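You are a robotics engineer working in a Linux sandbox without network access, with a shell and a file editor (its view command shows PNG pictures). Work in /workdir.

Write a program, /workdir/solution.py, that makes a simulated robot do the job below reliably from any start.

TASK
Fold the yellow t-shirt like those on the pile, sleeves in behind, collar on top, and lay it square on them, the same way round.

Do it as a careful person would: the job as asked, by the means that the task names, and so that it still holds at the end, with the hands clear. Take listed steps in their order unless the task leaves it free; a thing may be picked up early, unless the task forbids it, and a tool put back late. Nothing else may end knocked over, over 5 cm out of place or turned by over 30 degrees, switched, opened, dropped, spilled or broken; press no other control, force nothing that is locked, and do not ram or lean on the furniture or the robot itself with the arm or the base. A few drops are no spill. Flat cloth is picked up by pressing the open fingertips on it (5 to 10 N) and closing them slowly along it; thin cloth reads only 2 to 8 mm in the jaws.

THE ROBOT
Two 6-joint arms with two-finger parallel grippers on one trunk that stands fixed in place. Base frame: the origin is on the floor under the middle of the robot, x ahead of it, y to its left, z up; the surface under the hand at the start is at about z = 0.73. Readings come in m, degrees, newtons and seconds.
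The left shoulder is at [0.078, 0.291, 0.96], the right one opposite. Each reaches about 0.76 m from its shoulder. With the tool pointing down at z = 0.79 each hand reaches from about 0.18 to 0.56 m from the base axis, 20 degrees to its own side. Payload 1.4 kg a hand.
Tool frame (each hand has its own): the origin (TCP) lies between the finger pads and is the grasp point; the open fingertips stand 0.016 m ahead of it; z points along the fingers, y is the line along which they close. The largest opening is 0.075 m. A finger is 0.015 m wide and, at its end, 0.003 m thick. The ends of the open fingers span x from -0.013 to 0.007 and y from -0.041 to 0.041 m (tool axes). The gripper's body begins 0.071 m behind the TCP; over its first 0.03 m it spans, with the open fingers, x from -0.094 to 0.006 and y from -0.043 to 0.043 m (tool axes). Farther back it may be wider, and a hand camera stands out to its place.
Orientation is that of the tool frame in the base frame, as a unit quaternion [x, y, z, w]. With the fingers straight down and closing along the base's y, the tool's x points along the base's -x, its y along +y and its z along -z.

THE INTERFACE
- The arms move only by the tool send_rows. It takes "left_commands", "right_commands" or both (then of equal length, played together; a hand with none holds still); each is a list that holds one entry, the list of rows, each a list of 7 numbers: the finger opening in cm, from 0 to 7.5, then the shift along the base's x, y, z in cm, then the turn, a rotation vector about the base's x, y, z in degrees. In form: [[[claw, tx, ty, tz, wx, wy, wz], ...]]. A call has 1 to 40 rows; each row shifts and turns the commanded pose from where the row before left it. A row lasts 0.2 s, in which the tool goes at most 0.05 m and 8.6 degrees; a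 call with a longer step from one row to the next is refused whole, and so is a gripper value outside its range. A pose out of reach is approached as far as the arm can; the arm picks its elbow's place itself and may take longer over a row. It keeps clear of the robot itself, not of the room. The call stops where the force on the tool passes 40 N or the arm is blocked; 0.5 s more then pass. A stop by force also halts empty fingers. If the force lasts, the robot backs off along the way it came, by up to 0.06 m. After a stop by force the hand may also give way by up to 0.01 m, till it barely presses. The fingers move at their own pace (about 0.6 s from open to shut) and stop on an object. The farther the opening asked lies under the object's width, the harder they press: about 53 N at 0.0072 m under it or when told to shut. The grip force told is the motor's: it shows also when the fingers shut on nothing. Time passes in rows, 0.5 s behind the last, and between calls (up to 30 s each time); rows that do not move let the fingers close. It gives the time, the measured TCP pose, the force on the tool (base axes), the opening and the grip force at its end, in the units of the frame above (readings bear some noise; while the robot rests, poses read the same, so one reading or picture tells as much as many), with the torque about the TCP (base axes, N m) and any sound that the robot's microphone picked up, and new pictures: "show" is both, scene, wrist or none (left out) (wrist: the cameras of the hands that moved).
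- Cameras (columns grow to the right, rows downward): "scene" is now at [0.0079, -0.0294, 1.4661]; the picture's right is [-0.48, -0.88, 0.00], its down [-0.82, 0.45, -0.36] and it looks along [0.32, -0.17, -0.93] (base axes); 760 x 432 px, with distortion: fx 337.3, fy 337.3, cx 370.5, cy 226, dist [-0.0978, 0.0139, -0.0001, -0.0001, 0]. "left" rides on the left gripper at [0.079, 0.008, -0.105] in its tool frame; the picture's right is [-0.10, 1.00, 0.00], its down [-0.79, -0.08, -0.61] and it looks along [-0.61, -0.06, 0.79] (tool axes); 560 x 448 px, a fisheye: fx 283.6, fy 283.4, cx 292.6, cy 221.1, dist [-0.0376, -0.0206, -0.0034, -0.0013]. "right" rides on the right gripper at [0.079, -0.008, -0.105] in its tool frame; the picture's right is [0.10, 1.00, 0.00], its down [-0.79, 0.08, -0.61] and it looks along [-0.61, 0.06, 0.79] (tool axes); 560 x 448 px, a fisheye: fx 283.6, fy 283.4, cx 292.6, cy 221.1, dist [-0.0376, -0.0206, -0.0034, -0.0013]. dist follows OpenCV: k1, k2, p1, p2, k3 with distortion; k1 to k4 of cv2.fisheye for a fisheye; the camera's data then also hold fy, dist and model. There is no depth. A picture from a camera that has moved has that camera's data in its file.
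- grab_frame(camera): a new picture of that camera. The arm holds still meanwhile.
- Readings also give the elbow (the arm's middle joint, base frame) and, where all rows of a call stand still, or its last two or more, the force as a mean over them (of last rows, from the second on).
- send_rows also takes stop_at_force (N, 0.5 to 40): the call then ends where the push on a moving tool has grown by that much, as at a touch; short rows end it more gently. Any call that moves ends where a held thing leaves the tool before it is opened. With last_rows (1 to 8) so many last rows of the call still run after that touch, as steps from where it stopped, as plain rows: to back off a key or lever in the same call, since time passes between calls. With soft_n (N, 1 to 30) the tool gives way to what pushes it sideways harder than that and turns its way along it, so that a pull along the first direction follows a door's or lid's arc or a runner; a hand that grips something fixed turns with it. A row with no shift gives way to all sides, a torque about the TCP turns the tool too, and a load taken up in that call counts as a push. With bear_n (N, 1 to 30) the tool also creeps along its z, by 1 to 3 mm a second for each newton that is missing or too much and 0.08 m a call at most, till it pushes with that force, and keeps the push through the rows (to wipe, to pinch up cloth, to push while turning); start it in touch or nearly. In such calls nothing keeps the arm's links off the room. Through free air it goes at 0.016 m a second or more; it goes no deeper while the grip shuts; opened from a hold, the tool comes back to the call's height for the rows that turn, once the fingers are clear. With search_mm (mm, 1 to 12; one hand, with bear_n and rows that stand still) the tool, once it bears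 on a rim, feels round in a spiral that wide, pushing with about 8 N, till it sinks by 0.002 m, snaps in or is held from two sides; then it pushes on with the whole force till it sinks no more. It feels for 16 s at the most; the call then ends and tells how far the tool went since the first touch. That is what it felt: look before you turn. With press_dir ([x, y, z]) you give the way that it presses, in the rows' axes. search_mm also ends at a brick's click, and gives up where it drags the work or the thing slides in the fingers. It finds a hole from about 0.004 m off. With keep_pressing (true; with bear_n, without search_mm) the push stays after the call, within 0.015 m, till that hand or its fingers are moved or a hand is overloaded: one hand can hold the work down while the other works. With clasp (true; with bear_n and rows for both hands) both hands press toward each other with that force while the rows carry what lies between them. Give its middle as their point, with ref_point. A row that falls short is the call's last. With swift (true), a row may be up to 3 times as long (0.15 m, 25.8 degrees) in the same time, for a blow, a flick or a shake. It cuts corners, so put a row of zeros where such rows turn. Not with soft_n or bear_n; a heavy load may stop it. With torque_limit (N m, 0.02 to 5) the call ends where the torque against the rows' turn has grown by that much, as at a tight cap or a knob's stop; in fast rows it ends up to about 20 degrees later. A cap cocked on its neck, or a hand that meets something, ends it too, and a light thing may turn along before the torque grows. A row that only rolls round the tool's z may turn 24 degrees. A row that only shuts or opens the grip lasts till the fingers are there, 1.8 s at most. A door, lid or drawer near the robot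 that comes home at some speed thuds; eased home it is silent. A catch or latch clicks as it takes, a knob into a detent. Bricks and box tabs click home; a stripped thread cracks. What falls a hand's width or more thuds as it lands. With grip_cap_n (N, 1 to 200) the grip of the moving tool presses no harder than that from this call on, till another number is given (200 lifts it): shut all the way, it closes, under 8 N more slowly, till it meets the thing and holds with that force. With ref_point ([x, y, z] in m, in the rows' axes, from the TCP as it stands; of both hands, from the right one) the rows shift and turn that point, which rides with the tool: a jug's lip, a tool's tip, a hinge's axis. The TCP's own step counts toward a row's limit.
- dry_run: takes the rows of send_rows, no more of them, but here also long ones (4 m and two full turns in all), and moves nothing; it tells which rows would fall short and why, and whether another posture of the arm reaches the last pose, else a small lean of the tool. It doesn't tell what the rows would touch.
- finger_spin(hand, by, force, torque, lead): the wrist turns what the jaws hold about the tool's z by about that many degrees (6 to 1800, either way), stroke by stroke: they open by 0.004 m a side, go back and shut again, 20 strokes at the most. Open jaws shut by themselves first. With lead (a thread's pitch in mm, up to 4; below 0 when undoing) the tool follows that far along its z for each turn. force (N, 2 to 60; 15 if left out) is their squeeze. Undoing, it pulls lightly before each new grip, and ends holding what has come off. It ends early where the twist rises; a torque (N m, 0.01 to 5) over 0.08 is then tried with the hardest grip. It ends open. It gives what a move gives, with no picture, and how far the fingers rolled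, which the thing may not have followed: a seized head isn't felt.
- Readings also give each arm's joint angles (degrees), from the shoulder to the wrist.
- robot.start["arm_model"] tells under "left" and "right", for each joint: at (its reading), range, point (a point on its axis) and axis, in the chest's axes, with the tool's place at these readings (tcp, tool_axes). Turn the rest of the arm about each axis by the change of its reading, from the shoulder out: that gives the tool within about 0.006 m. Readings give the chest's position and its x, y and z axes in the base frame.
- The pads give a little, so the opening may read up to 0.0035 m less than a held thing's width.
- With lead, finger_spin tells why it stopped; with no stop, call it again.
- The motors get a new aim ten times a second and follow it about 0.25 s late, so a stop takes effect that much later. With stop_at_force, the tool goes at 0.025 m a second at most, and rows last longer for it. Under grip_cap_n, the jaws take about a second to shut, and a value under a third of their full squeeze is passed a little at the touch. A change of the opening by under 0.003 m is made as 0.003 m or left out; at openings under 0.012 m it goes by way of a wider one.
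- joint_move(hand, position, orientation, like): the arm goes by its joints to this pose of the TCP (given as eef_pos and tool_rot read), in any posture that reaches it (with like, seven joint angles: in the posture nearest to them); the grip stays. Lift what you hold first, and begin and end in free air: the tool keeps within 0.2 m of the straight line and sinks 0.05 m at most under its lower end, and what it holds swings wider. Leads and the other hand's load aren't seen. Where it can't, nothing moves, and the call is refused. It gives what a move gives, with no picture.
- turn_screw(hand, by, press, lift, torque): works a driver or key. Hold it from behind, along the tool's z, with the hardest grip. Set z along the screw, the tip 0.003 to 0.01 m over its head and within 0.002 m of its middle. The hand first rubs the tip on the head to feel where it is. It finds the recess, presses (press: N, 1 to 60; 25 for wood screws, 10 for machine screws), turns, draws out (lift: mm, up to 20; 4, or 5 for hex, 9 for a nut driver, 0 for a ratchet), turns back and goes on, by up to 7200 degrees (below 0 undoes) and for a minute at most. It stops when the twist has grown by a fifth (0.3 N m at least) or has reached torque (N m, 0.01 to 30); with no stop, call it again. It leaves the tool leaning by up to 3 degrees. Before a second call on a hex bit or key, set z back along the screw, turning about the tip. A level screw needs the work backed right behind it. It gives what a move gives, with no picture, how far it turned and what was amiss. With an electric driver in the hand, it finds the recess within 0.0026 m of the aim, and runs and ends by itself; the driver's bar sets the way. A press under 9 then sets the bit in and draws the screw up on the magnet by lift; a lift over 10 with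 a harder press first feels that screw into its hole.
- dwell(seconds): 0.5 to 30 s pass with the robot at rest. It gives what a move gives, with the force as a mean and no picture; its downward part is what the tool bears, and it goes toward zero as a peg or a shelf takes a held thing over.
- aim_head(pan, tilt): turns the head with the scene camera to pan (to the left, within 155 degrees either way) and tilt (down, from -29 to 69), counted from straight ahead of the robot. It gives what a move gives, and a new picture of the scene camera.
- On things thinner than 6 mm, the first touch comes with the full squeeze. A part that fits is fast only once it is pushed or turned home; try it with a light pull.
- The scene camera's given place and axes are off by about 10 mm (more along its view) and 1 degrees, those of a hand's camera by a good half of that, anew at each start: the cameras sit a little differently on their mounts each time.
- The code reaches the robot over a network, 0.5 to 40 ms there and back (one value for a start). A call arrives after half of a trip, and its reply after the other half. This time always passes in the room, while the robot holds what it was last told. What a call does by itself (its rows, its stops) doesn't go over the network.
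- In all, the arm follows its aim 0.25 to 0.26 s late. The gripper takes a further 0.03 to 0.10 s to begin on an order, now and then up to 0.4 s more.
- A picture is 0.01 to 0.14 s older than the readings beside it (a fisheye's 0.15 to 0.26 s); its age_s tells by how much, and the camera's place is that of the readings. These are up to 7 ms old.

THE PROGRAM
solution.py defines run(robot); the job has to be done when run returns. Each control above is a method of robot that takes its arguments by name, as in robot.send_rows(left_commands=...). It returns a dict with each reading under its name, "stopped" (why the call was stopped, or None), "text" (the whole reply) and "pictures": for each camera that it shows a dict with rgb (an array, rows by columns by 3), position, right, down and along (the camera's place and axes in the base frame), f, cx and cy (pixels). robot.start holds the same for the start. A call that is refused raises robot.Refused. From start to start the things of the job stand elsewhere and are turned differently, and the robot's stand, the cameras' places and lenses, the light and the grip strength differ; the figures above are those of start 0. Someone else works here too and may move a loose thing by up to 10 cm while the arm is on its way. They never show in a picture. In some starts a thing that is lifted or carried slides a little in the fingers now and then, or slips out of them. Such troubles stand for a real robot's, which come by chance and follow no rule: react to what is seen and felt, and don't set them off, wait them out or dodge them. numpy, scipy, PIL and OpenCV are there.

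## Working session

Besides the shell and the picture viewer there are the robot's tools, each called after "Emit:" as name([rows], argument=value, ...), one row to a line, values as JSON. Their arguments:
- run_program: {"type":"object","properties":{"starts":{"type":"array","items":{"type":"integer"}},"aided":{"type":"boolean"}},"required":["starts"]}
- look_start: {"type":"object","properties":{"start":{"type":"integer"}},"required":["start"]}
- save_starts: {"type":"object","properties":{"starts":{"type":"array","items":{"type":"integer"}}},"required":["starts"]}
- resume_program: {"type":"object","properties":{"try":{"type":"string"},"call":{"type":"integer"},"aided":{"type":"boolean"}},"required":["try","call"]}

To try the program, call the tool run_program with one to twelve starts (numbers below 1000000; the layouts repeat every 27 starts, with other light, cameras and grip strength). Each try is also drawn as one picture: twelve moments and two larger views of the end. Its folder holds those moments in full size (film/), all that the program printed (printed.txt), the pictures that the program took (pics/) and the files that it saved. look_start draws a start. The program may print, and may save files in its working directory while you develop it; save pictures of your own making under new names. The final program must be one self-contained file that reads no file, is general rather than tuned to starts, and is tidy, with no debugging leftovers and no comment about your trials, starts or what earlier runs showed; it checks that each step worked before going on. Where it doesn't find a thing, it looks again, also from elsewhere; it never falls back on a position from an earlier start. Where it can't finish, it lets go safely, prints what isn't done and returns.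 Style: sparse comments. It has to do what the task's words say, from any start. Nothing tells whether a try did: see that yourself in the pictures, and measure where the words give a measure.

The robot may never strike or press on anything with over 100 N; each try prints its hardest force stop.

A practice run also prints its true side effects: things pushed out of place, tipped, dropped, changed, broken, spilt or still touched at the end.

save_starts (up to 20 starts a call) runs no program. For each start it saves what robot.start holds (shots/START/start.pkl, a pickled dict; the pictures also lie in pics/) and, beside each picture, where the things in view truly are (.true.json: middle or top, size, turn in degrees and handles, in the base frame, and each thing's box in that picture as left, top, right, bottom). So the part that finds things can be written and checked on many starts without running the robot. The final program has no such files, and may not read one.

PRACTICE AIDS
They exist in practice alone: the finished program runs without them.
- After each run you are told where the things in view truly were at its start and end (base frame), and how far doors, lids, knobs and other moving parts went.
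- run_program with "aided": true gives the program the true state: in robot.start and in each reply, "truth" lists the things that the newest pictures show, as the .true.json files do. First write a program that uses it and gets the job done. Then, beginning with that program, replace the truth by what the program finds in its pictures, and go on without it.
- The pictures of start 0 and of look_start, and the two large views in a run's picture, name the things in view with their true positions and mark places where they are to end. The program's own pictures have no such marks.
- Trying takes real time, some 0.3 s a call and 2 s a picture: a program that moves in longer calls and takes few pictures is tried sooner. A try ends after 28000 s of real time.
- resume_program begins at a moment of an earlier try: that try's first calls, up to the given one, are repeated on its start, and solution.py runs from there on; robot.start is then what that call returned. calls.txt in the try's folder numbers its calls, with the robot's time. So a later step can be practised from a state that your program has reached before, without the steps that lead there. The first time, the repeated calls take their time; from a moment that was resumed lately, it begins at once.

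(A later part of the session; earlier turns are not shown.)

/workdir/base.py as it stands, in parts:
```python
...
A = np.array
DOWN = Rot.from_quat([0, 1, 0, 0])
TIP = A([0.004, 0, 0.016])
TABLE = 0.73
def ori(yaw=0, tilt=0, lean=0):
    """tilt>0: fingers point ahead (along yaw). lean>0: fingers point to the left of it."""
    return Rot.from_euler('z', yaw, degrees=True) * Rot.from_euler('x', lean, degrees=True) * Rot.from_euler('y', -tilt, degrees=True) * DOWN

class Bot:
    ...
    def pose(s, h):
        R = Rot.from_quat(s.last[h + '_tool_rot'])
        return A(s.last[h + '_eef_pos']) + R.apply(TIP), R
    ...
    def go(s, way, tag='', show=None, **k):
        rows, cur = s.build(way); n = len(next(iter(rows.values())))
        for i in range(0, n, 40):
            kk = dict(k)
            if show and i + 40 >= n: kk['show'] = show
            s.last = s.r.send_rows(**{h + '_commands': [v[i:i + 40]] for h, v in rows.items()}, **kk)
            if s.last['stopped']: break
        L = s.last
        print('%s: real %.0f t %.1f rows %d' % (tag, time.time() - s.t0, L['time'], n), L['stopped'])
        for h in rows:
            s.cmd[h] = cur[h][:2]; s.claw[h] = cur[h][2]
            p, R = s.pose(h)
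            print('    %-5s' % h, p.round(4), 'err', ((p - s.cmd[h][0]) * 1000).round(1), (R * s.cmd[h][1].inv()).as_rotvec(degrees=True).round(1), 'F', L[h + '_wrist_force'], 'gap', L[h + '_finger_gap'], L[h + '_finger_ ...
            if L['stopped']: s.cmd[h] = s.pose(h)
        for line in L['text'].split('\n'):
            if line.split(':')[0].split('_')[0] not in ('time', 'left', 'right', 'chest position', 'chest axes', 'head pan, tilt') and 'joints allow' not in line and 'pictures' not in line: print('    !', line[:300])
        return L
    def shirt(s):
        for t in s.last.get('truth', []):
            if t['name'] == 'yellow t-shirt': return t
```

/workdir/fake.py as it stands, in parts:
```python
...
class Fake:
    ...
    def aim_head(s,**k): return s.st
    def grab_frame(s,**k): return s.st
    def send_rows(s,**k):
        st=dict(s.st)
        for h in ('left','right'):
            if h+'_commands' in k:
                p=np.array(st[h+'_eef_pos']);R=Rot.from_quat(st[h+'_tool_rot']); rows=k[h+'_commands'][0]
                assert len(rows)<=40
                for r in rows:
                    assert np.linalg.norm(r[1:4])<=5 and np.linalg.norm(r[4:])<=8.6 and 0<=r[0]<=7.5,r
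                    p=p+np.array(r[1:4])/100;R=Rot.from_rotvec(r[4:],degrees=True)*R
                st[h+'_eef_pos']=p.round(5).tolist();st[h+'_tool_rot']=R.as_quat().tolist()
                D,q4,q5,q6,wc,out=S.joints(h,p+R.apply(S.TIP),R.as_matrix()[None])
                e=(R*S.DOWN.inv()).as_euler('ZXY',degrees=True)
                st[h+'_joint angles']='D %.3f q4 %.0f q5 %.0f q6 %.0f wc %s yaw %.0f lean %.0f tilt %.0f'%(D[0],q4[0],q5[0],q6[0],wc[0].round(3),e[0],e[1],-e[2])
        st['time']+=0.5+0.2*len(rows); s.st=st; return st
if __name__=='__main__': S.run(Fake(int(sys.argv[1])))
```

View /workdir/v/a.png

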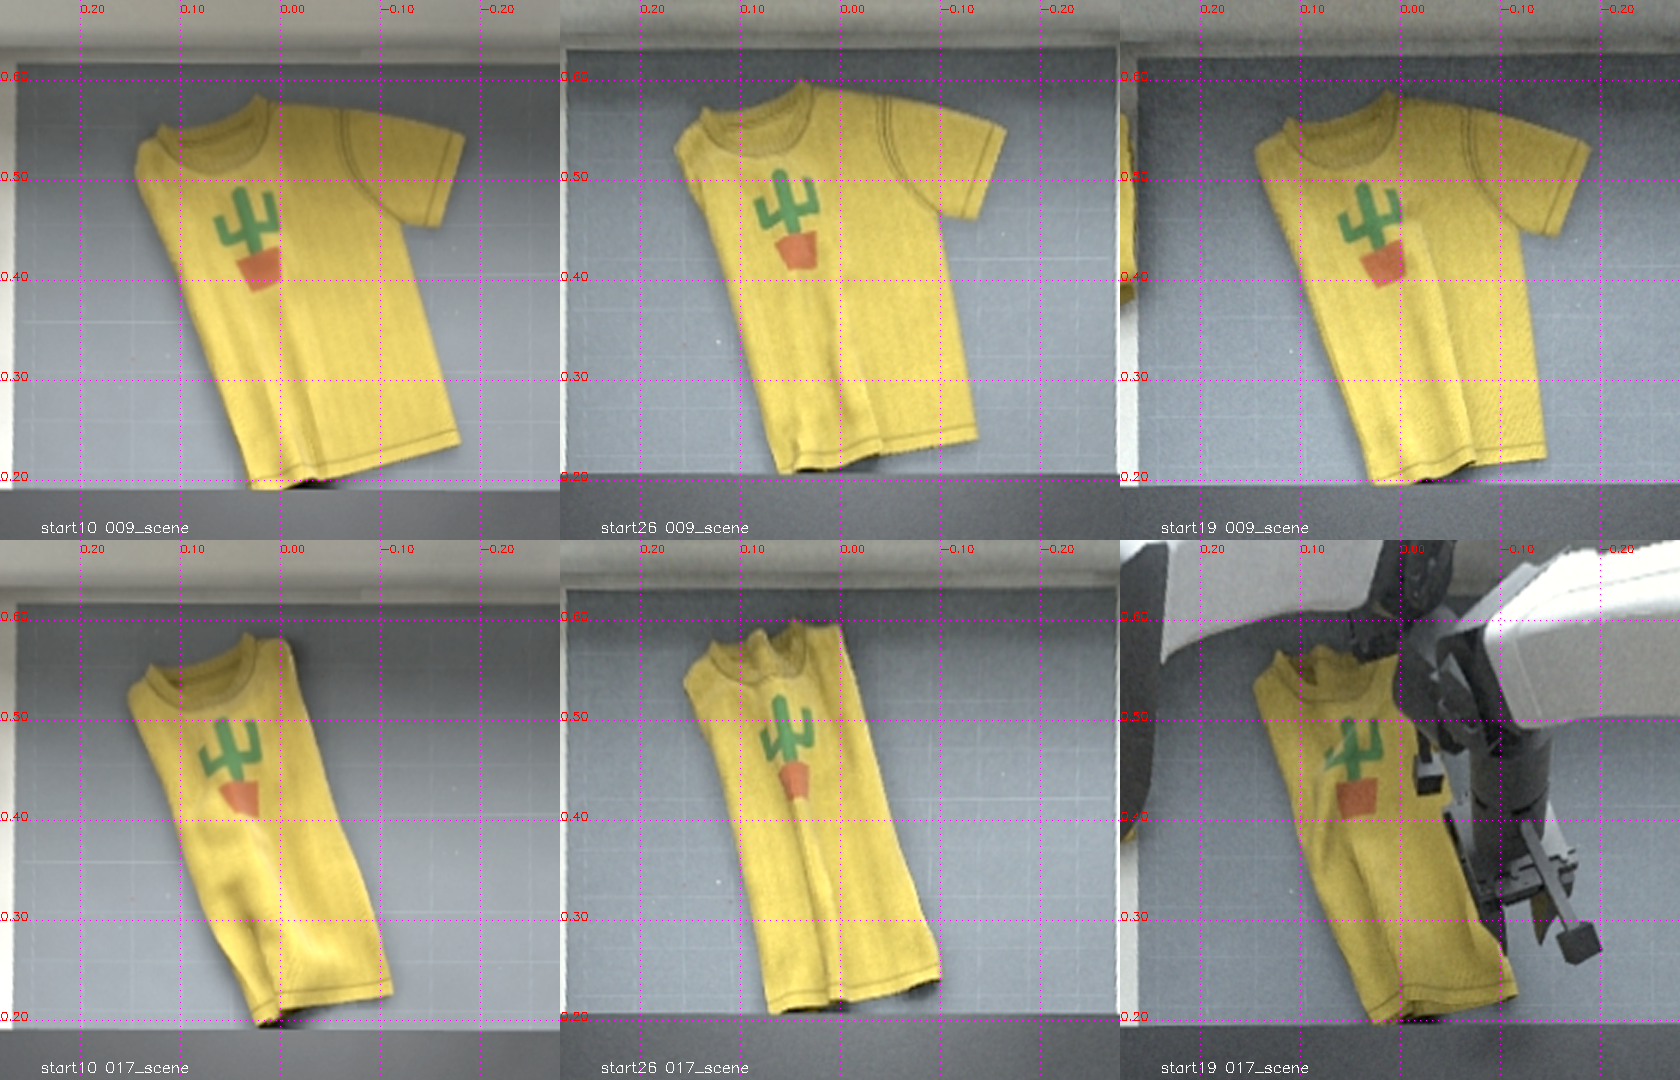

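View /workdir/v/b.png

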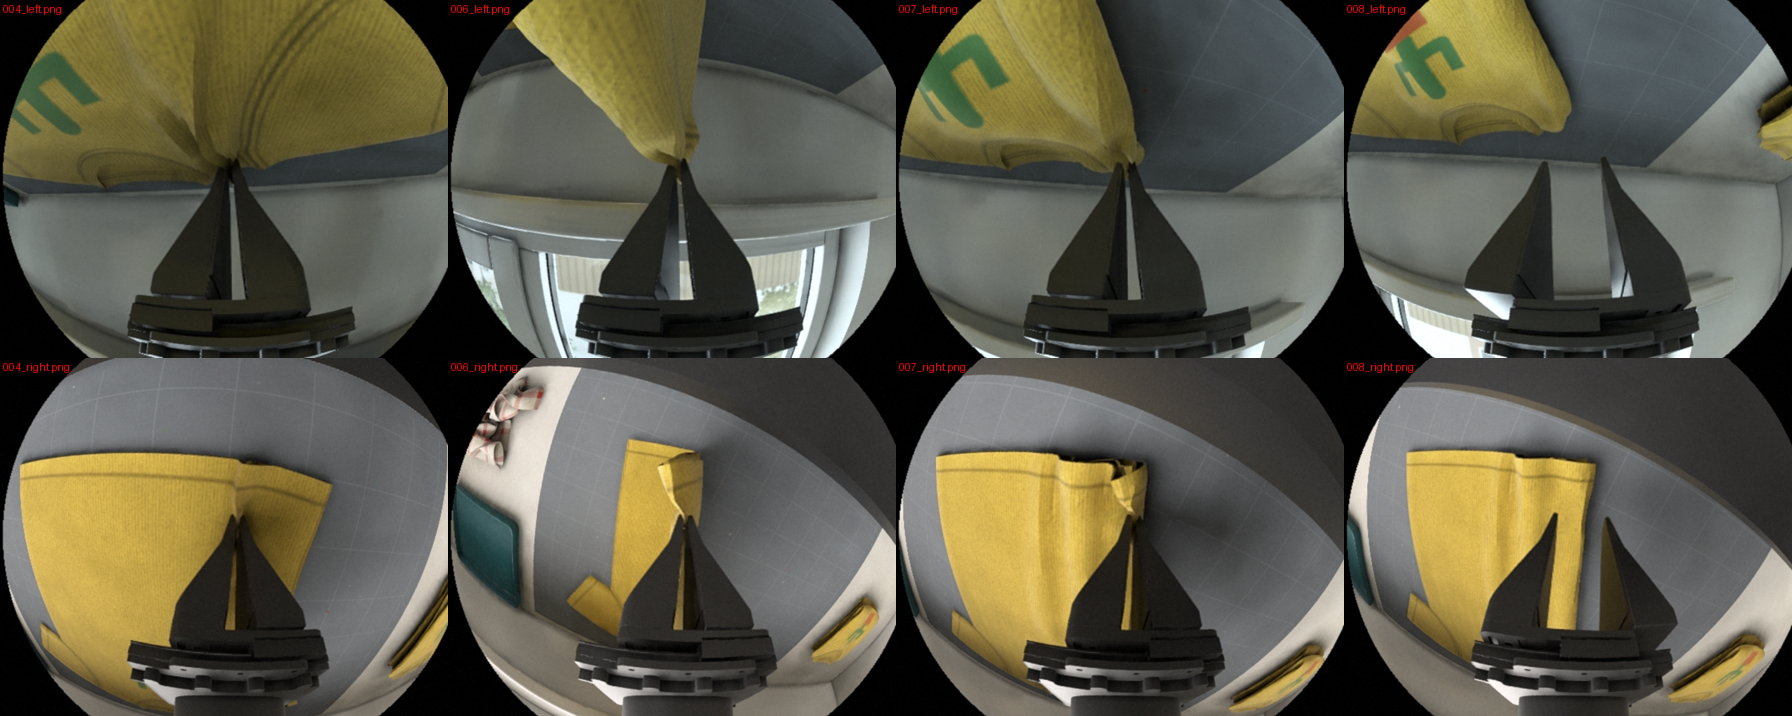

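```bash
cd /workdir; cat > kin.py <<'EOF'
from scipy.optimize import least_squares
SIDE = {'left': 1, 'right': -1}
UP = A([0, 0, 1.0])
HULL = A([[x, y, z] for x in (-0.094, 0.006) for y in (-0.055, 0.055) for z in (-0.071, -0.101)] + [[0.079 + a, b, -0.105 + c] for a in (-0.018, 0.018) for b in (-0.018, 0.018) for c in (-0.018, 0.018)])
BALLS = A([[-0.07, -0.03, -0.086, 0.033], [-0.07, 0.03, -0.086, 0.033], [-0.018, -0.03, -0.086, 0.033], [-0.018, 0.03, -0.086, 0.033], [-0.044, 0, -0.125, 0.033], [0.079, 0, -0.105, 0.024], [0.035, 0, -0.115, 0.012], [-0.025, 0, -0.04, 0.033], [0, 0, 0, 0.02]])

def unit(a):
    return A([np.cos(np.radians(a)), np.sin(np.radians(a)), 0])

def matrix(yaw, tilt, lean):
    a, t, l = np.radians([yaw, tilt, lean]); c, s = np.cos, np.sin
    return A([[c(a), -s(a), 0], [s(a), c(a), 0], [0, 0, 1]]) @ A([[1, 0, 0], [0, c(l), -s(l)], [0, s(l), c(l)]]) @ A([[-c(t), 0, s(t)], [0, 1, 0], [-s(t), 0, -c(t)]])

def arm(hand, tip, M, wall):
    """Returns the limits' overshoots (m) and balls that cover the forearm and hand."""
    wc = tip - M @ (TIP + [0.044, 0, 0.1675]); base = A([0.06, 0.3 * SIDE[hand], 0.96]); d = wc - base
    r = np.hypot(d[0], d[1]); er = A([d[0] / r, d[1] / r, 0]); z = M[:, 2]
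    pitch = np.arctan2(z @ er, z[2]) % (2 * np.pi)
    j4 = wc - 0.0739 * (np.sin(pitch) * er + np.cos(pitch) * UP)
    r4 = (j4 - base) @ er - 0.02; z4 = j4[2] - 0.96; D = np.hypot(r4, z4)
    bend = np.arccos(np.clip((D * D - 0.264 ** 2 - 0.2521 ** 2) / (2 * 0.264 * 0.2521), -1, 1))
    q2 = np.arctan2(r4, z4) - np.arctan2(0.2521 * np.sin(bend), 0.264 + 0.2521 * np.cos(bend))
    q4 = np.degrees(pitch - q2 - bend) - 13.74
    out = -np.cos(pitch) * er + np.sin(pitch) * UP
    q6 = np.degrees(np.arctan2(M[:, 1] @ out, -M[:, 0] @ out))
    elbow = base + (0.02 + 0.264 * np.sin(q2)) * er + 0.264 * np.cos(q2) * UP
    C = np.vstack([tip + (BALLS[:, :3] - TIP) @ M.T, wc, wc + 0.06 * out, j4, 0.75 * j4 + 0.25 * elbow, 0.5 * (j4 + elbow)])
    rad = np.r_[BALLS[:, 3], 0.038, 0.04, 0.04, 0.036, 0.036]
    P = np.vstack([tip + (HULL - TIP) @ M.T, C[-5:-2] + [0.04, 0, -0.03], C[-5:-2] - [0.04, 0, 0.03]])
    sill = np.minimum(np.minimum(P[:, 0] - wall + 0.065, P[:, 2] - 0.885), 0.97 - P[:, 2])
    plate = np.minimum(0.172 - P[:, 0], 0.852 - P[:, 2])
    over = [D - 0.497, 0.15 - D, 0.002 * (abs(q4) - 82), 0.002 * (abs(q6) - 112), TABLE + 0.012 - P[:, 2].min(), P[:, 0].max() - wall + 0.015, sill.max(), plate.max()]
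    return A(over), C, rad

def strain(tips, angles, wall):
    parts = [arm(h, tips[h], matrix(*angles[h]), wall) for h in tips]
    over = [p[0] for p in parts]
    if len(parts) == 2:
        gap = np.linalg.norm(parts[0][1][:, None] - parts[1][1], axis=2) - parts[0][2][:, None] - parts[1][2]
        over.append([0.018 - gap.min()])
    return np.concatenate(over)

def postures(tips, wish, wall, stiff=(1.5, 1, 1), info=False):
    """wish: hand -> (yaw, tilt, lean). Returns the nearest angles that are in reach and clear."""
    hands = list(tips); x0 = A([wish[h] for h in hands], float); w = np.broadcast_to(stiff, x0.shape)
    def res(x):
        x = x.reshape(-1, 3)
        return np.r_[((x - x0) * w).ravel(), 8000 * np.maximum(strain(tips, dict(zip(hands, x)), wall), 0)]
    best = None
    for k in (0, 12, -12):
        s = least_squares(res, (x0 + [0, k, 0]).ravel(), diff_step=None, max_nfev=40, xtol=1e-3, ftol=1e-3)
        if best is None or s.cost < best.cost: best = s
        if best.fun[x0.size:].max() < 12: break
    ang = dict(zip(hands, best.x.reshape(-1, 3))); bad = best.fun[x0.size:].max() / 8000
    if info: return ang, bad, best.cost
    if bad > 0.003: print('      posture', {h: (tips[h].round(3).tolist(), ang[h].round().tolist()) for h in hands}, 'bad %.3f' % bad, np.argmax(best.fun[x0.size:]))
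    return ang
EOF
python3 - <<'EOF'
import re
s=open('/workdir/base.py').read()
a=s.index("        print('%s: real"); b=s.index("        return L\n")
s=s[:a]+'''        msg = '%-10s r%.0f t%.1f' % (tag, time.time() - s.t0, L['time'])
        for h in rows:
            s.cmd[h] = cur[h][:2]; s.claw[h] = cur[h][2]
            p, R = s.pose(h); e = (R * DOWN.inv()).as_euler('ZXY', degrees=True)
            msg += ' | %s %.3f %.3f %.3f (%d %d %d) e%s Fz %.0f g %.1f/%.0f' % (h[0], *p, e[0], -e[2], e[1], ((p - s.cmd[h][0]) * 1000).round().astype(int), L[h + '_wrist_force'][2], L[h + '_finger_gap'] * 1000, L[h + '_finger_force'])
            if L['stopped']: s.cmd[h] = s.pose(h)
        print(msg)
        for line in L['text'].split('\\n'):
            if line and line.split(':')[0].split('_')[0] not in ('time', 'left', 'right', 'chest position', 'chest axes', 'head pan, tilt', 'stops so far') and 'joints allow' not in line and 'pictures' not in line: print('    !', line[:200])
'''+s[b:]
open('/workdir/base.py','w').write(s)
s=open('/workdir/fake.py').read()
a=s.index("                D,q4"); b=s.index("        st['time']")
open('/workdir/fake.py','w').write(s[:a]+s[b:])
EOF
cat > exp.py <<'EOF'

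VARIANT = {}
wall = 0.64

def W(tips, wish, stiff=(1.5, 1, 1), claw=None, **k):
    ang = postures(tips, wish, wall, stiff)
    return {**{h: (tips[h], ori(*ang[h]), claw) for h in tips}, **k}

def pinch(b, P, wish, opening, tag, z0=0.0, press=0.016):
    ang = postures(P, wish, wall, (1.5, 1, 30))
    def high(h):
        p = P[h] + UP * 0.06; p[0] = min(p[0], wall - 0.12); return p
    b.go([W({h: high(h) + [0, 0.06 * SIDE[h] * (len(P) - 1), 0.03] for h in P}, ang, claw=opening), W({h: high(h) - UP * 0.02 for h in P}, ang), {h: (P[h] + UP * (0.02 + z0), ori(*ang[h])) for h in P}], tag + ' over', show='wrist')
    off = {h: (b.cmd[h][0] - b.pose(h)[0]) for h in P}
    b.go([{**{h: (P[h] + off[h] * 0.5 - UP * press,) for h in P}, 'n': 3}, {**{h: (P[h] + off[h] * 0.5 - UP * (press + 0.002), None, 0) for h in P}, 'n': int(opening / 0.6)}], tag + ' shut', show='wrist')
    return ang

def release(b, hands, out, tag, way=(), claw=3.0):
    if way: b.go(way, tag + ' down', show='both')
    b.go([{**{h: (b.cmd[h][0] + out * 0.01 + UP * 0.002, None, claw) for h in hands}, 'n': 3},
          {**{h: (b.cmd[h][0] + out * 0.01 + UP * 0.04 - b.cmd[h][1].apply([0, 0, 0.015]) - A([0.02 * (b.cmd[h][0][0] > 0.5), 0, 0]),) for h in hands}, 'n': 3}], tag + ' free')

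def park(b, tag, y=0.3):
    b.go([{h: (A([np.clip(b.cmd[h][0][0], 0.25, 0.48), b.cmd[h][0][1] + 0.08 * SIDE[h] * (abs(b.cmd[h][0][1]) < 0.25), max(0.88, b.cmd[h][0][2])]),) for h in SIDE}, {h: (A([0.3, (y if h == 'left' else -0.3), 0.96]), ori()) for h in SIDE}], tag + ' park', show='both')
    t = b.shirt(); print('   ', t['corners'], t['own_corners'], t['top_z'])

def fold(b):
    t = b.shirt()
    o = A(t['own_corners']); H = (o[0] + o[1]) / 2; H[2] = TABLE; d = A(t['neck']) - H; a0 = np.degrees(np.arctan2(d[1], d[0]))
    opening, a1 = 4.0, 20
    V = 0.094; U = {'left': 0.348, 'right': 0.025}; T = {'left': 30, 'right': -5}
    eu, ev = unit(a0), unit(a0 + 90)
    pinch(b, {h: H + eu * U[h] + ev * V for h in U}, {h: (a0, T[h], 0) for h in U}, opening, 'op1')
    eu, ev = unit(a1), unit(a1 + 90); H = A([0.208, 0.012, TABLE])
    def at(v, z, **k):
        return W({h: H + eu * (U[h] + 0.003 * SIDE[h]) + ev * v + UP * z for h in U}, {h: (a1 - 8, T[h], 0) for h in U}, **k)
    b.go([{**{h: (b.cmd[h][0] + UP * 0.045 - ev * 0.01 - A([0.02 * (h == 'left'), 0, 0]),) for h in U}, 'n': 3}, at(V - 0.13, 0.11, step=0.025), at(V - 0.18, 0.15, step=0.025)], 'op1 up')
    release(b, U, ev, 'op1', [at(V - 0.16, 0.12, step=0.02), at(V - 0.07, 0.04, step=0.02), at(V - 0.008, 0.012, step=0.015)]); park(b, 'op1')
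    pinch(b, {h: H + eu * U[h] - ev * V for h in U}, {h: (a1 - 8, T[h], 0) for h in U}, opening, 'op2')
    b.go([at(-V + 0.025, 0.025, n=3), at(-V + 0.085, 0.11, step=0.025), at(-V + 0.15, 0.14, step=0.025)], 'op2 up')
    release(b, U, -ev, 'op2', [at(-V + 0.14, 0.115, step=0.02), at(-V + 0.06, 0.04, step=0.02), at(-V + 0.002, 0.012, step=0.015)]); park(b, 'op2')
    c = A(b.shirt()['centre']); H = H + ev * ((c - H) @ ev)
    wish = {h: (a1 - 90 * SIDE[h], 32, 0) for h in U}
    pinch(b, {h: H + eu * 0.195 + ev * 0.062 * SIDE[h] for h in U}, wish, 4.0, 'op3')
    a2 = pile(b)[1]; F = A([0.29, 0.08, TABLE])
    def at3(p, a, **k):
        return W({h: p + unit(a + 90) * 0.064 * SIDE[h] for h in U}, {h: (a - 90 * SIDE[h], 32, 0) for h in U}, **k)
    e2 = unit(a2)
    b.go([at3(H + eu * 0.205 + UP * 0.03, a1, n=3), at3(H + eu * 0.27 + UP * 0.13, a1, step=0.025), at3(H + eu * 0.31 + UP * 0.22, a1, step=0.025), at3(F + e2 * 0.225 + UP * 0.22, a2, step=0.02)], 'op3 up', show='both')
    release(b, U, -e2, 'op3', [at3(F + e2 * 0.21 + UP * 0.185, a2, step=0.02), at3(F + e2 * 0.06 + UP * 0.045, a2, step=0.025), at3(F + UP * 0.016, a2, step=0.015)]); park(b, 'op3', 0.42)

def pile(b):
    t = max((t for t in b.r.start['truth'] if t['name'].startswith('folded')), key=lambda t: t['centre'][2])
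    return A([*t['centre'][:2], TABLE]), t['yaw'] + 90

def carry(b, k):
    C, a = pile(b); eu, ev = unit(a), unit(a + 90); h = 'left'
    q = A(b.shirt()['corners']); u = np.sort(q @ eu); v = np.sort(q @ ev)
    u0, u1, v0, v1 = u[:2].mean(), u[2:].mean(), v[:2].mean(), v[2:].mean()
    c = eu * (u0 + u1) / 2 + ev * (v0 + v1) / 2 + UP * TABLE; hl, hw = (u1 - u0) / 2, (v1 - v0) / 2
    print('packet', c.round(3), 2 * hl, 2 * hw, 'variant', k)
    kind, lift = [('side', 0.08), ('side', 0.13), ('side', 0.23), ('corner', 0.31), ('fold', 0.25), ('scoop', 0.08), ('scoop', 0.23), ('top', 0.23)][k]
    stiff = (3, 1, 1)
    if kind == 'scoop':
        g = ev * (hw - 0.04); d = ev; wish = (a, 0, -58); span = 2 * hw - 0.04
        low = 0.025 * np.sin(np.radians(58)) + 0.002
        b.go([W({h: c + ev * (hw + 0.04) + UP * 0.12}, {h: wish}, claw=4.4), W({h: c + ev * (hw + 0.035) + UP * (low + 0.012)}, {h: wish})], 'scoop over', show='wrist')
        b.go([{h: (c + ev * (hw + 0.025) + UP * (low - 0.008),), 'n': 2}, {h: (c + g - ev * 0.013 + UP * (low - 0.008),), 'step': 0.012}], 'scoop in', show='both')
        b.go([{h: (c + g - ev * 0.004 + UP * 0.008, None, 0), 'n': 4}], 'scoop shut', show='wrist')
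    else:
        if kind == 'side': g = ev * (hw - 0.018); d = ev; wish = (a, 5, 0); span = 2 * hw
        if kind == 'top': g = ev * (hw - 0.032); d = ev; wish = (a, 5, 0); span = 2 * hw
        if kind == 'fold': g = -eu * (hl - 0.018); d = -eu; wish = (a - 90, 10, 0); span = 2 * hl
        if kind == 'corner':
            g = ev * (hw - 0.022) - eu * (hl - 0.022); d = g / np.linalg.norm(g); wish = (a + 48, 0, 0); span = 2 * np.hypot(hw, hl) - 0.02
        pinch(b, {h: c + g}, {h: wish}, 5.0, 'carry', 0.015)
    def at(p, **kk): return W({h: p}, {h: wish}, stiff, **kk)
    E = C + g + UP * 0.041
    if lift < 0.2:
        b.go([at(c + g + UP * 0.04, n=3), at(c + g + UP * lift + d * 0.02, step=0.02), at(E - d * 0.13 + UP * (lift - 0.041), step=0.02)], 'carry up', show='both')
        way = [at(E - d * 0.08 + UP * (lift - 0.041) * 0.8, step=0.015), at(E + UP * 0.02, step=0.015)]
    else:
        b.go([at(c + g + UP * 0.04, n=3), at(c + g + UP * lift * 0.6 - d * span * 0.3, step=0.02), at(c + g + UP * lift - d * span * 0.6, step=0.02), at(E - d * (span - 0.02) + UP * (lift - 0.031), step=0.02)], 'carry up', show='both')
        way = [at(E - d * (span - 0.025) + UP * (span - 0.025), step=0.015), at(E - d * 0.05 + UP * 0.05, step=0.02), at(E + UP * 0.02, step=0.015)]
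    b.r.grab_frame(camera='right')
    b.go(way, 'carry down', show='both')
    if kind == 'scoop':
        b.go([{h: (b.cmd[h][0] + UP * 0.005, None, 3.0), 'n': 2}, {h: (b.cmd[h][0] + d * 0.06 + UP * 0.01,), 'n': 4}], 'free')
    else:
        release(b, [h], d, 'carry', claw=4.0)
    b.go([{h: (b.cmd[h][0] + UP * 0.08,)}, {h: (C + [-0.02, 0, 0.17], ori())}], 'look', show='wrist')
    b.go([{h: (A([0.3, 0.1, 0.96]), ori())}], 'away', show='both')
    t = b.shirt(); print('   ', t['corners'], t['own_corners'], t['top_z'])

def run(robot):
    b = Bot(robot)
    k = VARIANT.get(round(robot.start['pictures']['scene']['f'] + robot.start['pictures']['left']['f'], 1), 0)
    robot.aim_head(pan=0, tilt=69)
    fold(b)
    carry(b, k)
EOF
cat base.py kin.py exp.py > solution.py; time python3 fake.py 10 | sed 's/ e\[[^|]*//g' | cut -c1-200
```

```text
op1 over   r0 t2.7 | l 0.555 0.071 0.750 (-1 34 0)| r 0.233 0.078 0.750 (-1 -13 0)
op1 shut   r0 t5.0 | l 0.555 0.071 0.712 (-1 34 0)| r 0.233 0.078 0.712 (-1 -13 0)
op1 up     r0 t7.7 | l 0.567 0.051 0.880 (11 31 -1)| r 0.258 -0.061 0.880 (12 -5 0)
op1 down   r0 t11.0 | l 0.508 0.213 0.742 (12 30 0)| r 0.199 0.100 0.742 (12 -8 0)
op1 free   r0 t12.7 | l 0.478 0.221 0.795 (12 30 0)| r 0.198 0.110 0.797 (12 -8 0)
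op1 park   r0 t15.8 | l 0.300 0.300 0.960 (0 0 0)| r 0.300 -0.300 0.960 (0 0 0)
    [[0.202, -0.166, 0.732], [0.506, -0.253, 0.733], [0.517, 0.208, 0.733], [0.209, 0.135, 0.732]] [[0.209, 0.135, 0.732], [0.202, -0.166, 0.732], [0.506, -0.253, 0.733], [0.517, 0.208, 0.733]] 0.739
op2 over   r0 t18.9 | l 0.567 0.043 0.750 (33 43 0)| r 0.264 -0.068 0.750 (12 -5 0)
op2 shut   r0 t21.2 | l 0.567 0.043 0.712 (33 43 0)| r 0.264 -0.068 0.712 (12 -5 0)
op2 up     r0 t23.9 | l 0.519 0.185 0.870 (11 30 0)| r 0.210 0.072 0.870 (12 -5 0)
op2 down   r0 t27.0 | l 0.569 0.046 0.742 (10 41 -2)| r 0.260 -0.067 0.742 (12 -5 0)
op2 free   r0 t28.7 | l 0.543 0.035 0.793 (10 41 -2)| r 0.265 -0.076 0.797 (12 -5 0)
op2 park   r0 t31.4 | l 0.300 0.300 0.960 (0 0 0)| r 0.300 -0.300 0.960 (0 0 0)
    [[0.202, -0.166, 0.732], [0.506, -0.253, 0.733], [0.517, 0.208, 0.733], [0.209, 0.135, 0.732]] [[0.209, 0.135, 0.732], [0.202, -0.166, 0.732], [0.506, -0.253, 0.733], [0.517, 0.208, 0.733]] 0.739
op3 over   r0 t35.5 | l 0.404 0.043 0.750 (-70 32 0)| r 0.446 -0.073 0.750 (110 31 0)
op3 shut   r0 t37.8 | l 0.404 0.043 0.712 (-70 32 0)| r 0.446 -0.073 0.712 (110 31 0)
op3 up     r0 t41.5 | l 0.520 0.120 0.950 (-95 32 4)| r 0.507 -0.007 0.950 (83 34 -3)
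op3 down   r0 t45.2 | l 0.297 0.144 0.746 (-96 32 0)| r 0.283 0.016 0.746 (83 31 0)
op3 free   r0 t46.9 | l 0.288 0.153 0.799 (-96 32 0)| r 0.273 0.009 0.799 (83 31 0)
op3 park   r0 t50.6 | l 0.300 0.420 0.960 (0 0 0)| r 0.300 -0.300 0.960 (0 0 0)
    [[0.202, -0.166, 0.732], [0.506, -0.253, 0.733], [0.517, 0.208, 0.733], [0.209, 0.135, 0.732]] [[0.209, 0.135, 0.732], [0.202, -0.166, 0.732], [0.506, -0.253, 0.733], [0.517, 0.208, 0.733]] 0.739
packet [ 0.358 -0.019  0.73 ] 0.30505539922556524 0.379853598304721 variant 0
carry over r1 t53.3 | l 0.376 0.152 0.765 (-6 5 0)
carry shut r1 t56.0 | l 0.376 0.152 0.712 (-6 5 0)
carry up   r1 t60.5 | l 0.398 0.449 0.810 (-6 5 0)
carry down r1 t63.0 | l 0.412 0.578 0.791 (-6 5 0)
carry free r1 t64.7 | l 0.412 0.588 0.846 (-6 5 0)
look       r1 t66.6 | l 0.374 0.407 0.900 (0 0 0)
away       r1 t68.9 | l 0.300 0.100 0.960 (0 0 0)
    [[0.202, -0.166, 0.732], [0.506, -0.253, 0.733], [0.517, 0.208, 0.733], [0.209, 0.135, 0.732]] [[0.209, 0.135, 0.732], [0.202, -0.166, 0.732], [0.506, -0.253, 0.733], [0.517, 0.208, 0.733]] 0.739
real	0m1.537s
user	0m1.389s
sys	0m0.138s
```

Emit:
save_starts(starts=[37,64,91,118,145,172,199])

```text
shots/37: start.pkl, pics/000_scene.true.json, pics/000_right.true.json, pics/000_left.true.json
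shots/64: start.pkl, pics/000_scene.true.json, pics/000_right.true.json, pics/000_left.true.json
shots/91: start.pkl, pics/000_scene.true.json, pics/000_right.true.json, pics/000_left.true.json
shots/118: start.pkl, pics/000_scene.true.json, pics/000_right.true.json, pics/000_left.true.json
shots/145: start.pkl, pics/000_scene.true.json, pics/000_right.true.json, pics/000_left.true.json
shots/172: start.pkl, pics/000_scene.true.json, pics/000_right.true.json, pics/000_left.true.json
shots/199: start.pkl, pics/000_scene.true.json, pics/000_right.true.json, pics/000_left.true.json
```

```bash
cd /workdir && ls && wc -l *.py && cat base.py kin.py
```

```text
base.py
exp.py
fake.py
kin.py
lib.py
look.py
pics
runs
shots
solution.py
start0
v
   64 base.py
  100 exp.py
   21 fake.py
   57 kin.py
   42 lib.py
   10 look.py
  221 solution.py
  515 total
import time
import numpy as np
from scipy.spatial.transform import Rotation as Rot
A = np.array
DOWN = Rot.from_quat([0, 1, 0, 0])
TIP = A([0.004, 0, 0.016])
TABLE = 0.73

def ori(yaw=0, tilt=0, lean=0):
    """tilt>0: fingers point ahead (along yaw). lean>0: fingers point to the left of it."""
    return Rot.from_euler('z', yaw, degrees=True) * Rot.from_euler('x', lean, degrees=True) * Rot.from_euler('y', -tilt, degrees=True) * DOWN

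class Bot:
    def __init__(s, robot):
        s.r = robot; s.last = robot.start; s.t0 = time.time()
        s.claw = {h: (7.5 if s.last[h + '_finger_gap'] > 0.07 else 0 if s.last[h + '_finger_force'] > 5 else round(100 * s.last[h + '_finger_gap'], 1)) for h in ('left', 'right')}
        s.cmd = {h: s.pose(h) for h in s.claw}
    def pose(s, h):
        R = Rot.from_quat(s.last[h + '_tool_rot'])
        return A(s.last[h + '_eef_pos']) + R.apply(TIP), R
    def build(s, way, step=0.04, turn=8.0):
        """way: list of {hand: (tip, R, claw), 'n': rows}"""
        hands = [h for h in s.claw if any(h in w for w in way)]
        cur = {h: (*s.cmd[h], s.claw[h]) for h in hands}; rows = {h: [] for h in hands}
        for w in way:
            tg = {}
            for h in hands:
                t = list(w.get(h, ())) + [None] * 3
                tg[h] = tuple(c if v is None else v for c, v in zip(cur[h], t))
            n = w.get('n', 1)
            for h in hands:
                n = max(n, int(np.ceil(np.linalg.norm(tg[h][0] - cur[h][0]) / w.get('step', step) - 1e-6)), int(np.ceil(np.degrees((tg[h][1] * cur[h][1].inv()).magnitude()) / turn - 1e-6)))
            for h in hands:
                p0, R0, c0 = cur[h]; p1, R1, c1 = tg[h]; rv = (R1 * R0.inv()).as_rotvec()
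                prev = p0 - R0.apply(TIP)
                for i in range(1, n + 1):
                    f = i / n; R = Rot.from_rotvec(rv * f) * R0; p = p0 + (p1 - p0) * f - R.apply(TIP)
                    rows[h].append([float(v) for v in (c0 + (c1 - c0) * f, *((p - prev) * 100), *np.degrees(rv / n))]); prev = p
                cur[h] = tg[h]
        return rows, cur
    def dry(s, way):
        rows, _ = s.build(way, 0.08, 20)
        return s.r.dry_run(**{h + '_commands': [v] for h, v in rows.items()})['text']
    def go(s, way, tag='', show=None, **k):
        rows, cur = s.build(way); n = len(next(iter(rows.values())))
        for i in range(0, n, 40):
            kk = dict(k)
            if show and i + 40 >= n: kk['show'] = show
            s.last = s.r.send_rows(**{h + '_commands': [v[i:i + 40]] for h, v in rows.items()}, **kk)
            if s.last['stopped']: break
        L = s.last
        msg = '%-10s r%.0f t%.1f' % (tag, time.time() - s.t0, L['time'])
        for h in rows:
            s.cmd[h] = cur[h][:2]; s.claw[h] = cur[h][2]
            p, R = s.pose(h); e = (R * DOWN.inv()).as_euler('ZXY', degrees=True)
            msg += ' | %s %.3f %.3f %.3f (%d %d %d) e%s Fz %.0f g %.1f/%.0f' % (h[0], *p, e[0], -e[2], e[1], ((p - s.cmd[h][0]) * 1000).round().astype(int), L[h + '_wrist_force'][2], L[h + '_finger_gap'] * 1000, L[h + '_finger_force'])
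            if L['stopped']: s.cmd[h] = s.pose(h)
        print(msg)
        for line in L['text'].split('\n'):
            if line and line.split(':')[0].split('_')[0] not in ('time', 'left', 'right', 'chest position', 'chest axes', 'head pan, tilt', 'stops so far') and 'joints allow' not in line and 'pictures' not in line: print('    !', line[:200])
        return L
    def shirt(s):
        for t in s.last.get('truth', []):
            if t['name'] == 'yellow t-shirt': return t
from scipy.optimize import least_squares
SIDE = {'left': 1, 'right': -1}
UP = A([0, 0, 1.0])
HULL = A([[x, y, z] for x in (-0.094, 0.006) for y in (-0.055, 0.055) for z in (-0.071, -0.101)] + [[0.079 + a, b, -0.105 + c] for a in (-0.018, 0.018) for b in (-0.018, 0.018) for c in (-0.018, 0.018)])
BALLS = A([[-0.07, -0.03, -0.086, 0.033], [-0.07, 0.03, -0.086, 0.033], [-0.018, -0.03, -0.086, 0.033], [-0.018, 0.03, -0.086, 0.033], [-0.044, 0, -0.125, 0.033], [0.079, 0, -0.105, 0.024], [0.035, 0, -0.115, 0.012], [-0.025, 0, -0.04, 0.033], [0, 0, 0, 0.02]])

def unit(a):
    return A([np.cos(np.radians(a)), np.sin(np.radians(a)), 0])

def matrix(yaw, tilt, lean):
    a, t, l = np.radians([yaw, tilt, lean]); c, s = np.cos, np.sin
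    return A([[c(a), -s(a), 0], [s(a), c(a), 0], [0, 0, 1]]) @ A([[1, 0, 0], [0, c(l), -s(l)], [0, s(l), c(l)]]) @ A([[-c(t), 0, s(t)], [0, 1, 0], [-s(t), 0, -c(t)]])

def arm(hand, tip, M, wall):
    """Returns the limits' overshoots (m) and balls that cover the forearm and hand."""
    wc = tip - M @ (TIP + [0.044, 0, 0.1675]); base = A([0.06, 0.3 * SIDE[hand], 0.96]); d = wc - base
    r = np.hypot(d[0], d[1]); er = A([d[0] / r, d[1] / r, 0]); z = M[:, 2]
    pitch = np.arctan2(z @ er, z[2]) % (2 * np.pi)
    j4 = wc - 0.0739 * (np.sin(pitch) * er + np.cos(pitch) * UP)
    r4 = (j4 - base) @ er - 0.02; z4 = j4[2] - 0.96; D = np.hypot(r4, z4)
    bend = np.arccos(np.clip((D * D - 0.264 ** 2 - 0.2521 ** 2) / (2 * 0.264 * 0.2521), -1, 1))
    q2 = np.arctan2(r4, z4) - np.arctan2(0.2521 * np.sin(bend), 0.264 + 0.2521 * np.cos(bend))
    q4 = np.degrees(pitch - q2 - bend) - 13.74
    out = -np.cos(pitch) * er + np.sin(pitch) * UP
    q6 = np.degrees(np.arctan2(M[:, 1] @ out, -M[:, 0] @ out))
    elbow = base + (0.02 + 0.264 * np.sin(q2)) * er + 0.264 * np.cos(q2) * UP
    C = np.vstack([tip + (BALLS[:, :3] - TIP) @ M.T, wc, wc + 0.06 * out, j4, 0.75 * j4 + 0.25 * elbow, 0.5 * (j4 + elbow)])
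    rad = np.r_[BALLS[:, 3], 0.038, 0.04, 0.04, 0.036, 0.036]
    P = np.vstack([tip + (HULL - TIP) @ M.T, C[-5:-2] + [0.04, 0, -0.03], C[-5:-2] - [0.04, 0, 0.03]])
    sill = np.minimum(np.minimum(P[:, 0] - wall + 0.065, P[:, 2] - 0.885), 0.97 - P[:, 2])
    plate = np.minimum(0.172 - P[:, 0], 0.852 - P[:, 2])
    over = [D - 0.497, 0.15 - D, 0.002 * (abs(q4) - 82), 0.002 * (abs(q6) - 112), TABLE + 0.012 - P[:, 2].min(), P[:, 0].max() - wall + 0.015, sill.max(), plate.max()]
    return A(over), C, rad

def strain(tips, angles, wall):
    parts = [arm(h, tips[h], matrix(*angles[h]), wall) for h in tips]
    over = [p[0] for p in parts]
    if len(parts) == 2:
        gap = np.linalg.norm(parts[0][1][:, None] - parts[1][1], axis=2) - parts[0][2][:, None] - parts[1][2]
        over.append([0.018 - gap.min()])
    return np.concatenate(over)

def postures(tips, wish, wall, stiff=(1.5, 1, 1), info=False):
    """wish: hand -> (yaw, tilt, lean). Returns the nearest angles that are in reach and clear."""
    hands = list(tips); x0 = A([wish[h] for h in hands], float); w = np.broadcast_to(stiff, x0.shape)
    def res(x):
        x = x.reshape(-1, 3)
        return np.r_[((x - x0) * w).ravel(), 8000 * np.maximum(strain(tips, dict(zip(hands, x)), wall), 0)]
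    best = None
    for k in (0, 12, -12):
        s = least_squares(res, (x0 + [0, k, 0]).ravel(), diff_step=None, max_nfev=40, xtol=1e-3, ftol=1e-3)
        if best is None or s.cost < best.cost: best = s
        if best.fun[x0.size:].max() < 12: break
    ang = dict(zip(hands, best.x.reshape(-1, 3))); bad = best.fun[x0.size:].max() / 8000
    if info: return ang, bad, best.cost
    if bad > 0.003: print('      posture', {h: (tips[h].round(3).tolist(), ang[h].round().tolist()) for h in hands}, 'bad %.3f' % bad, np.argmax(best.fun[x0.size:]))
    return ang
```

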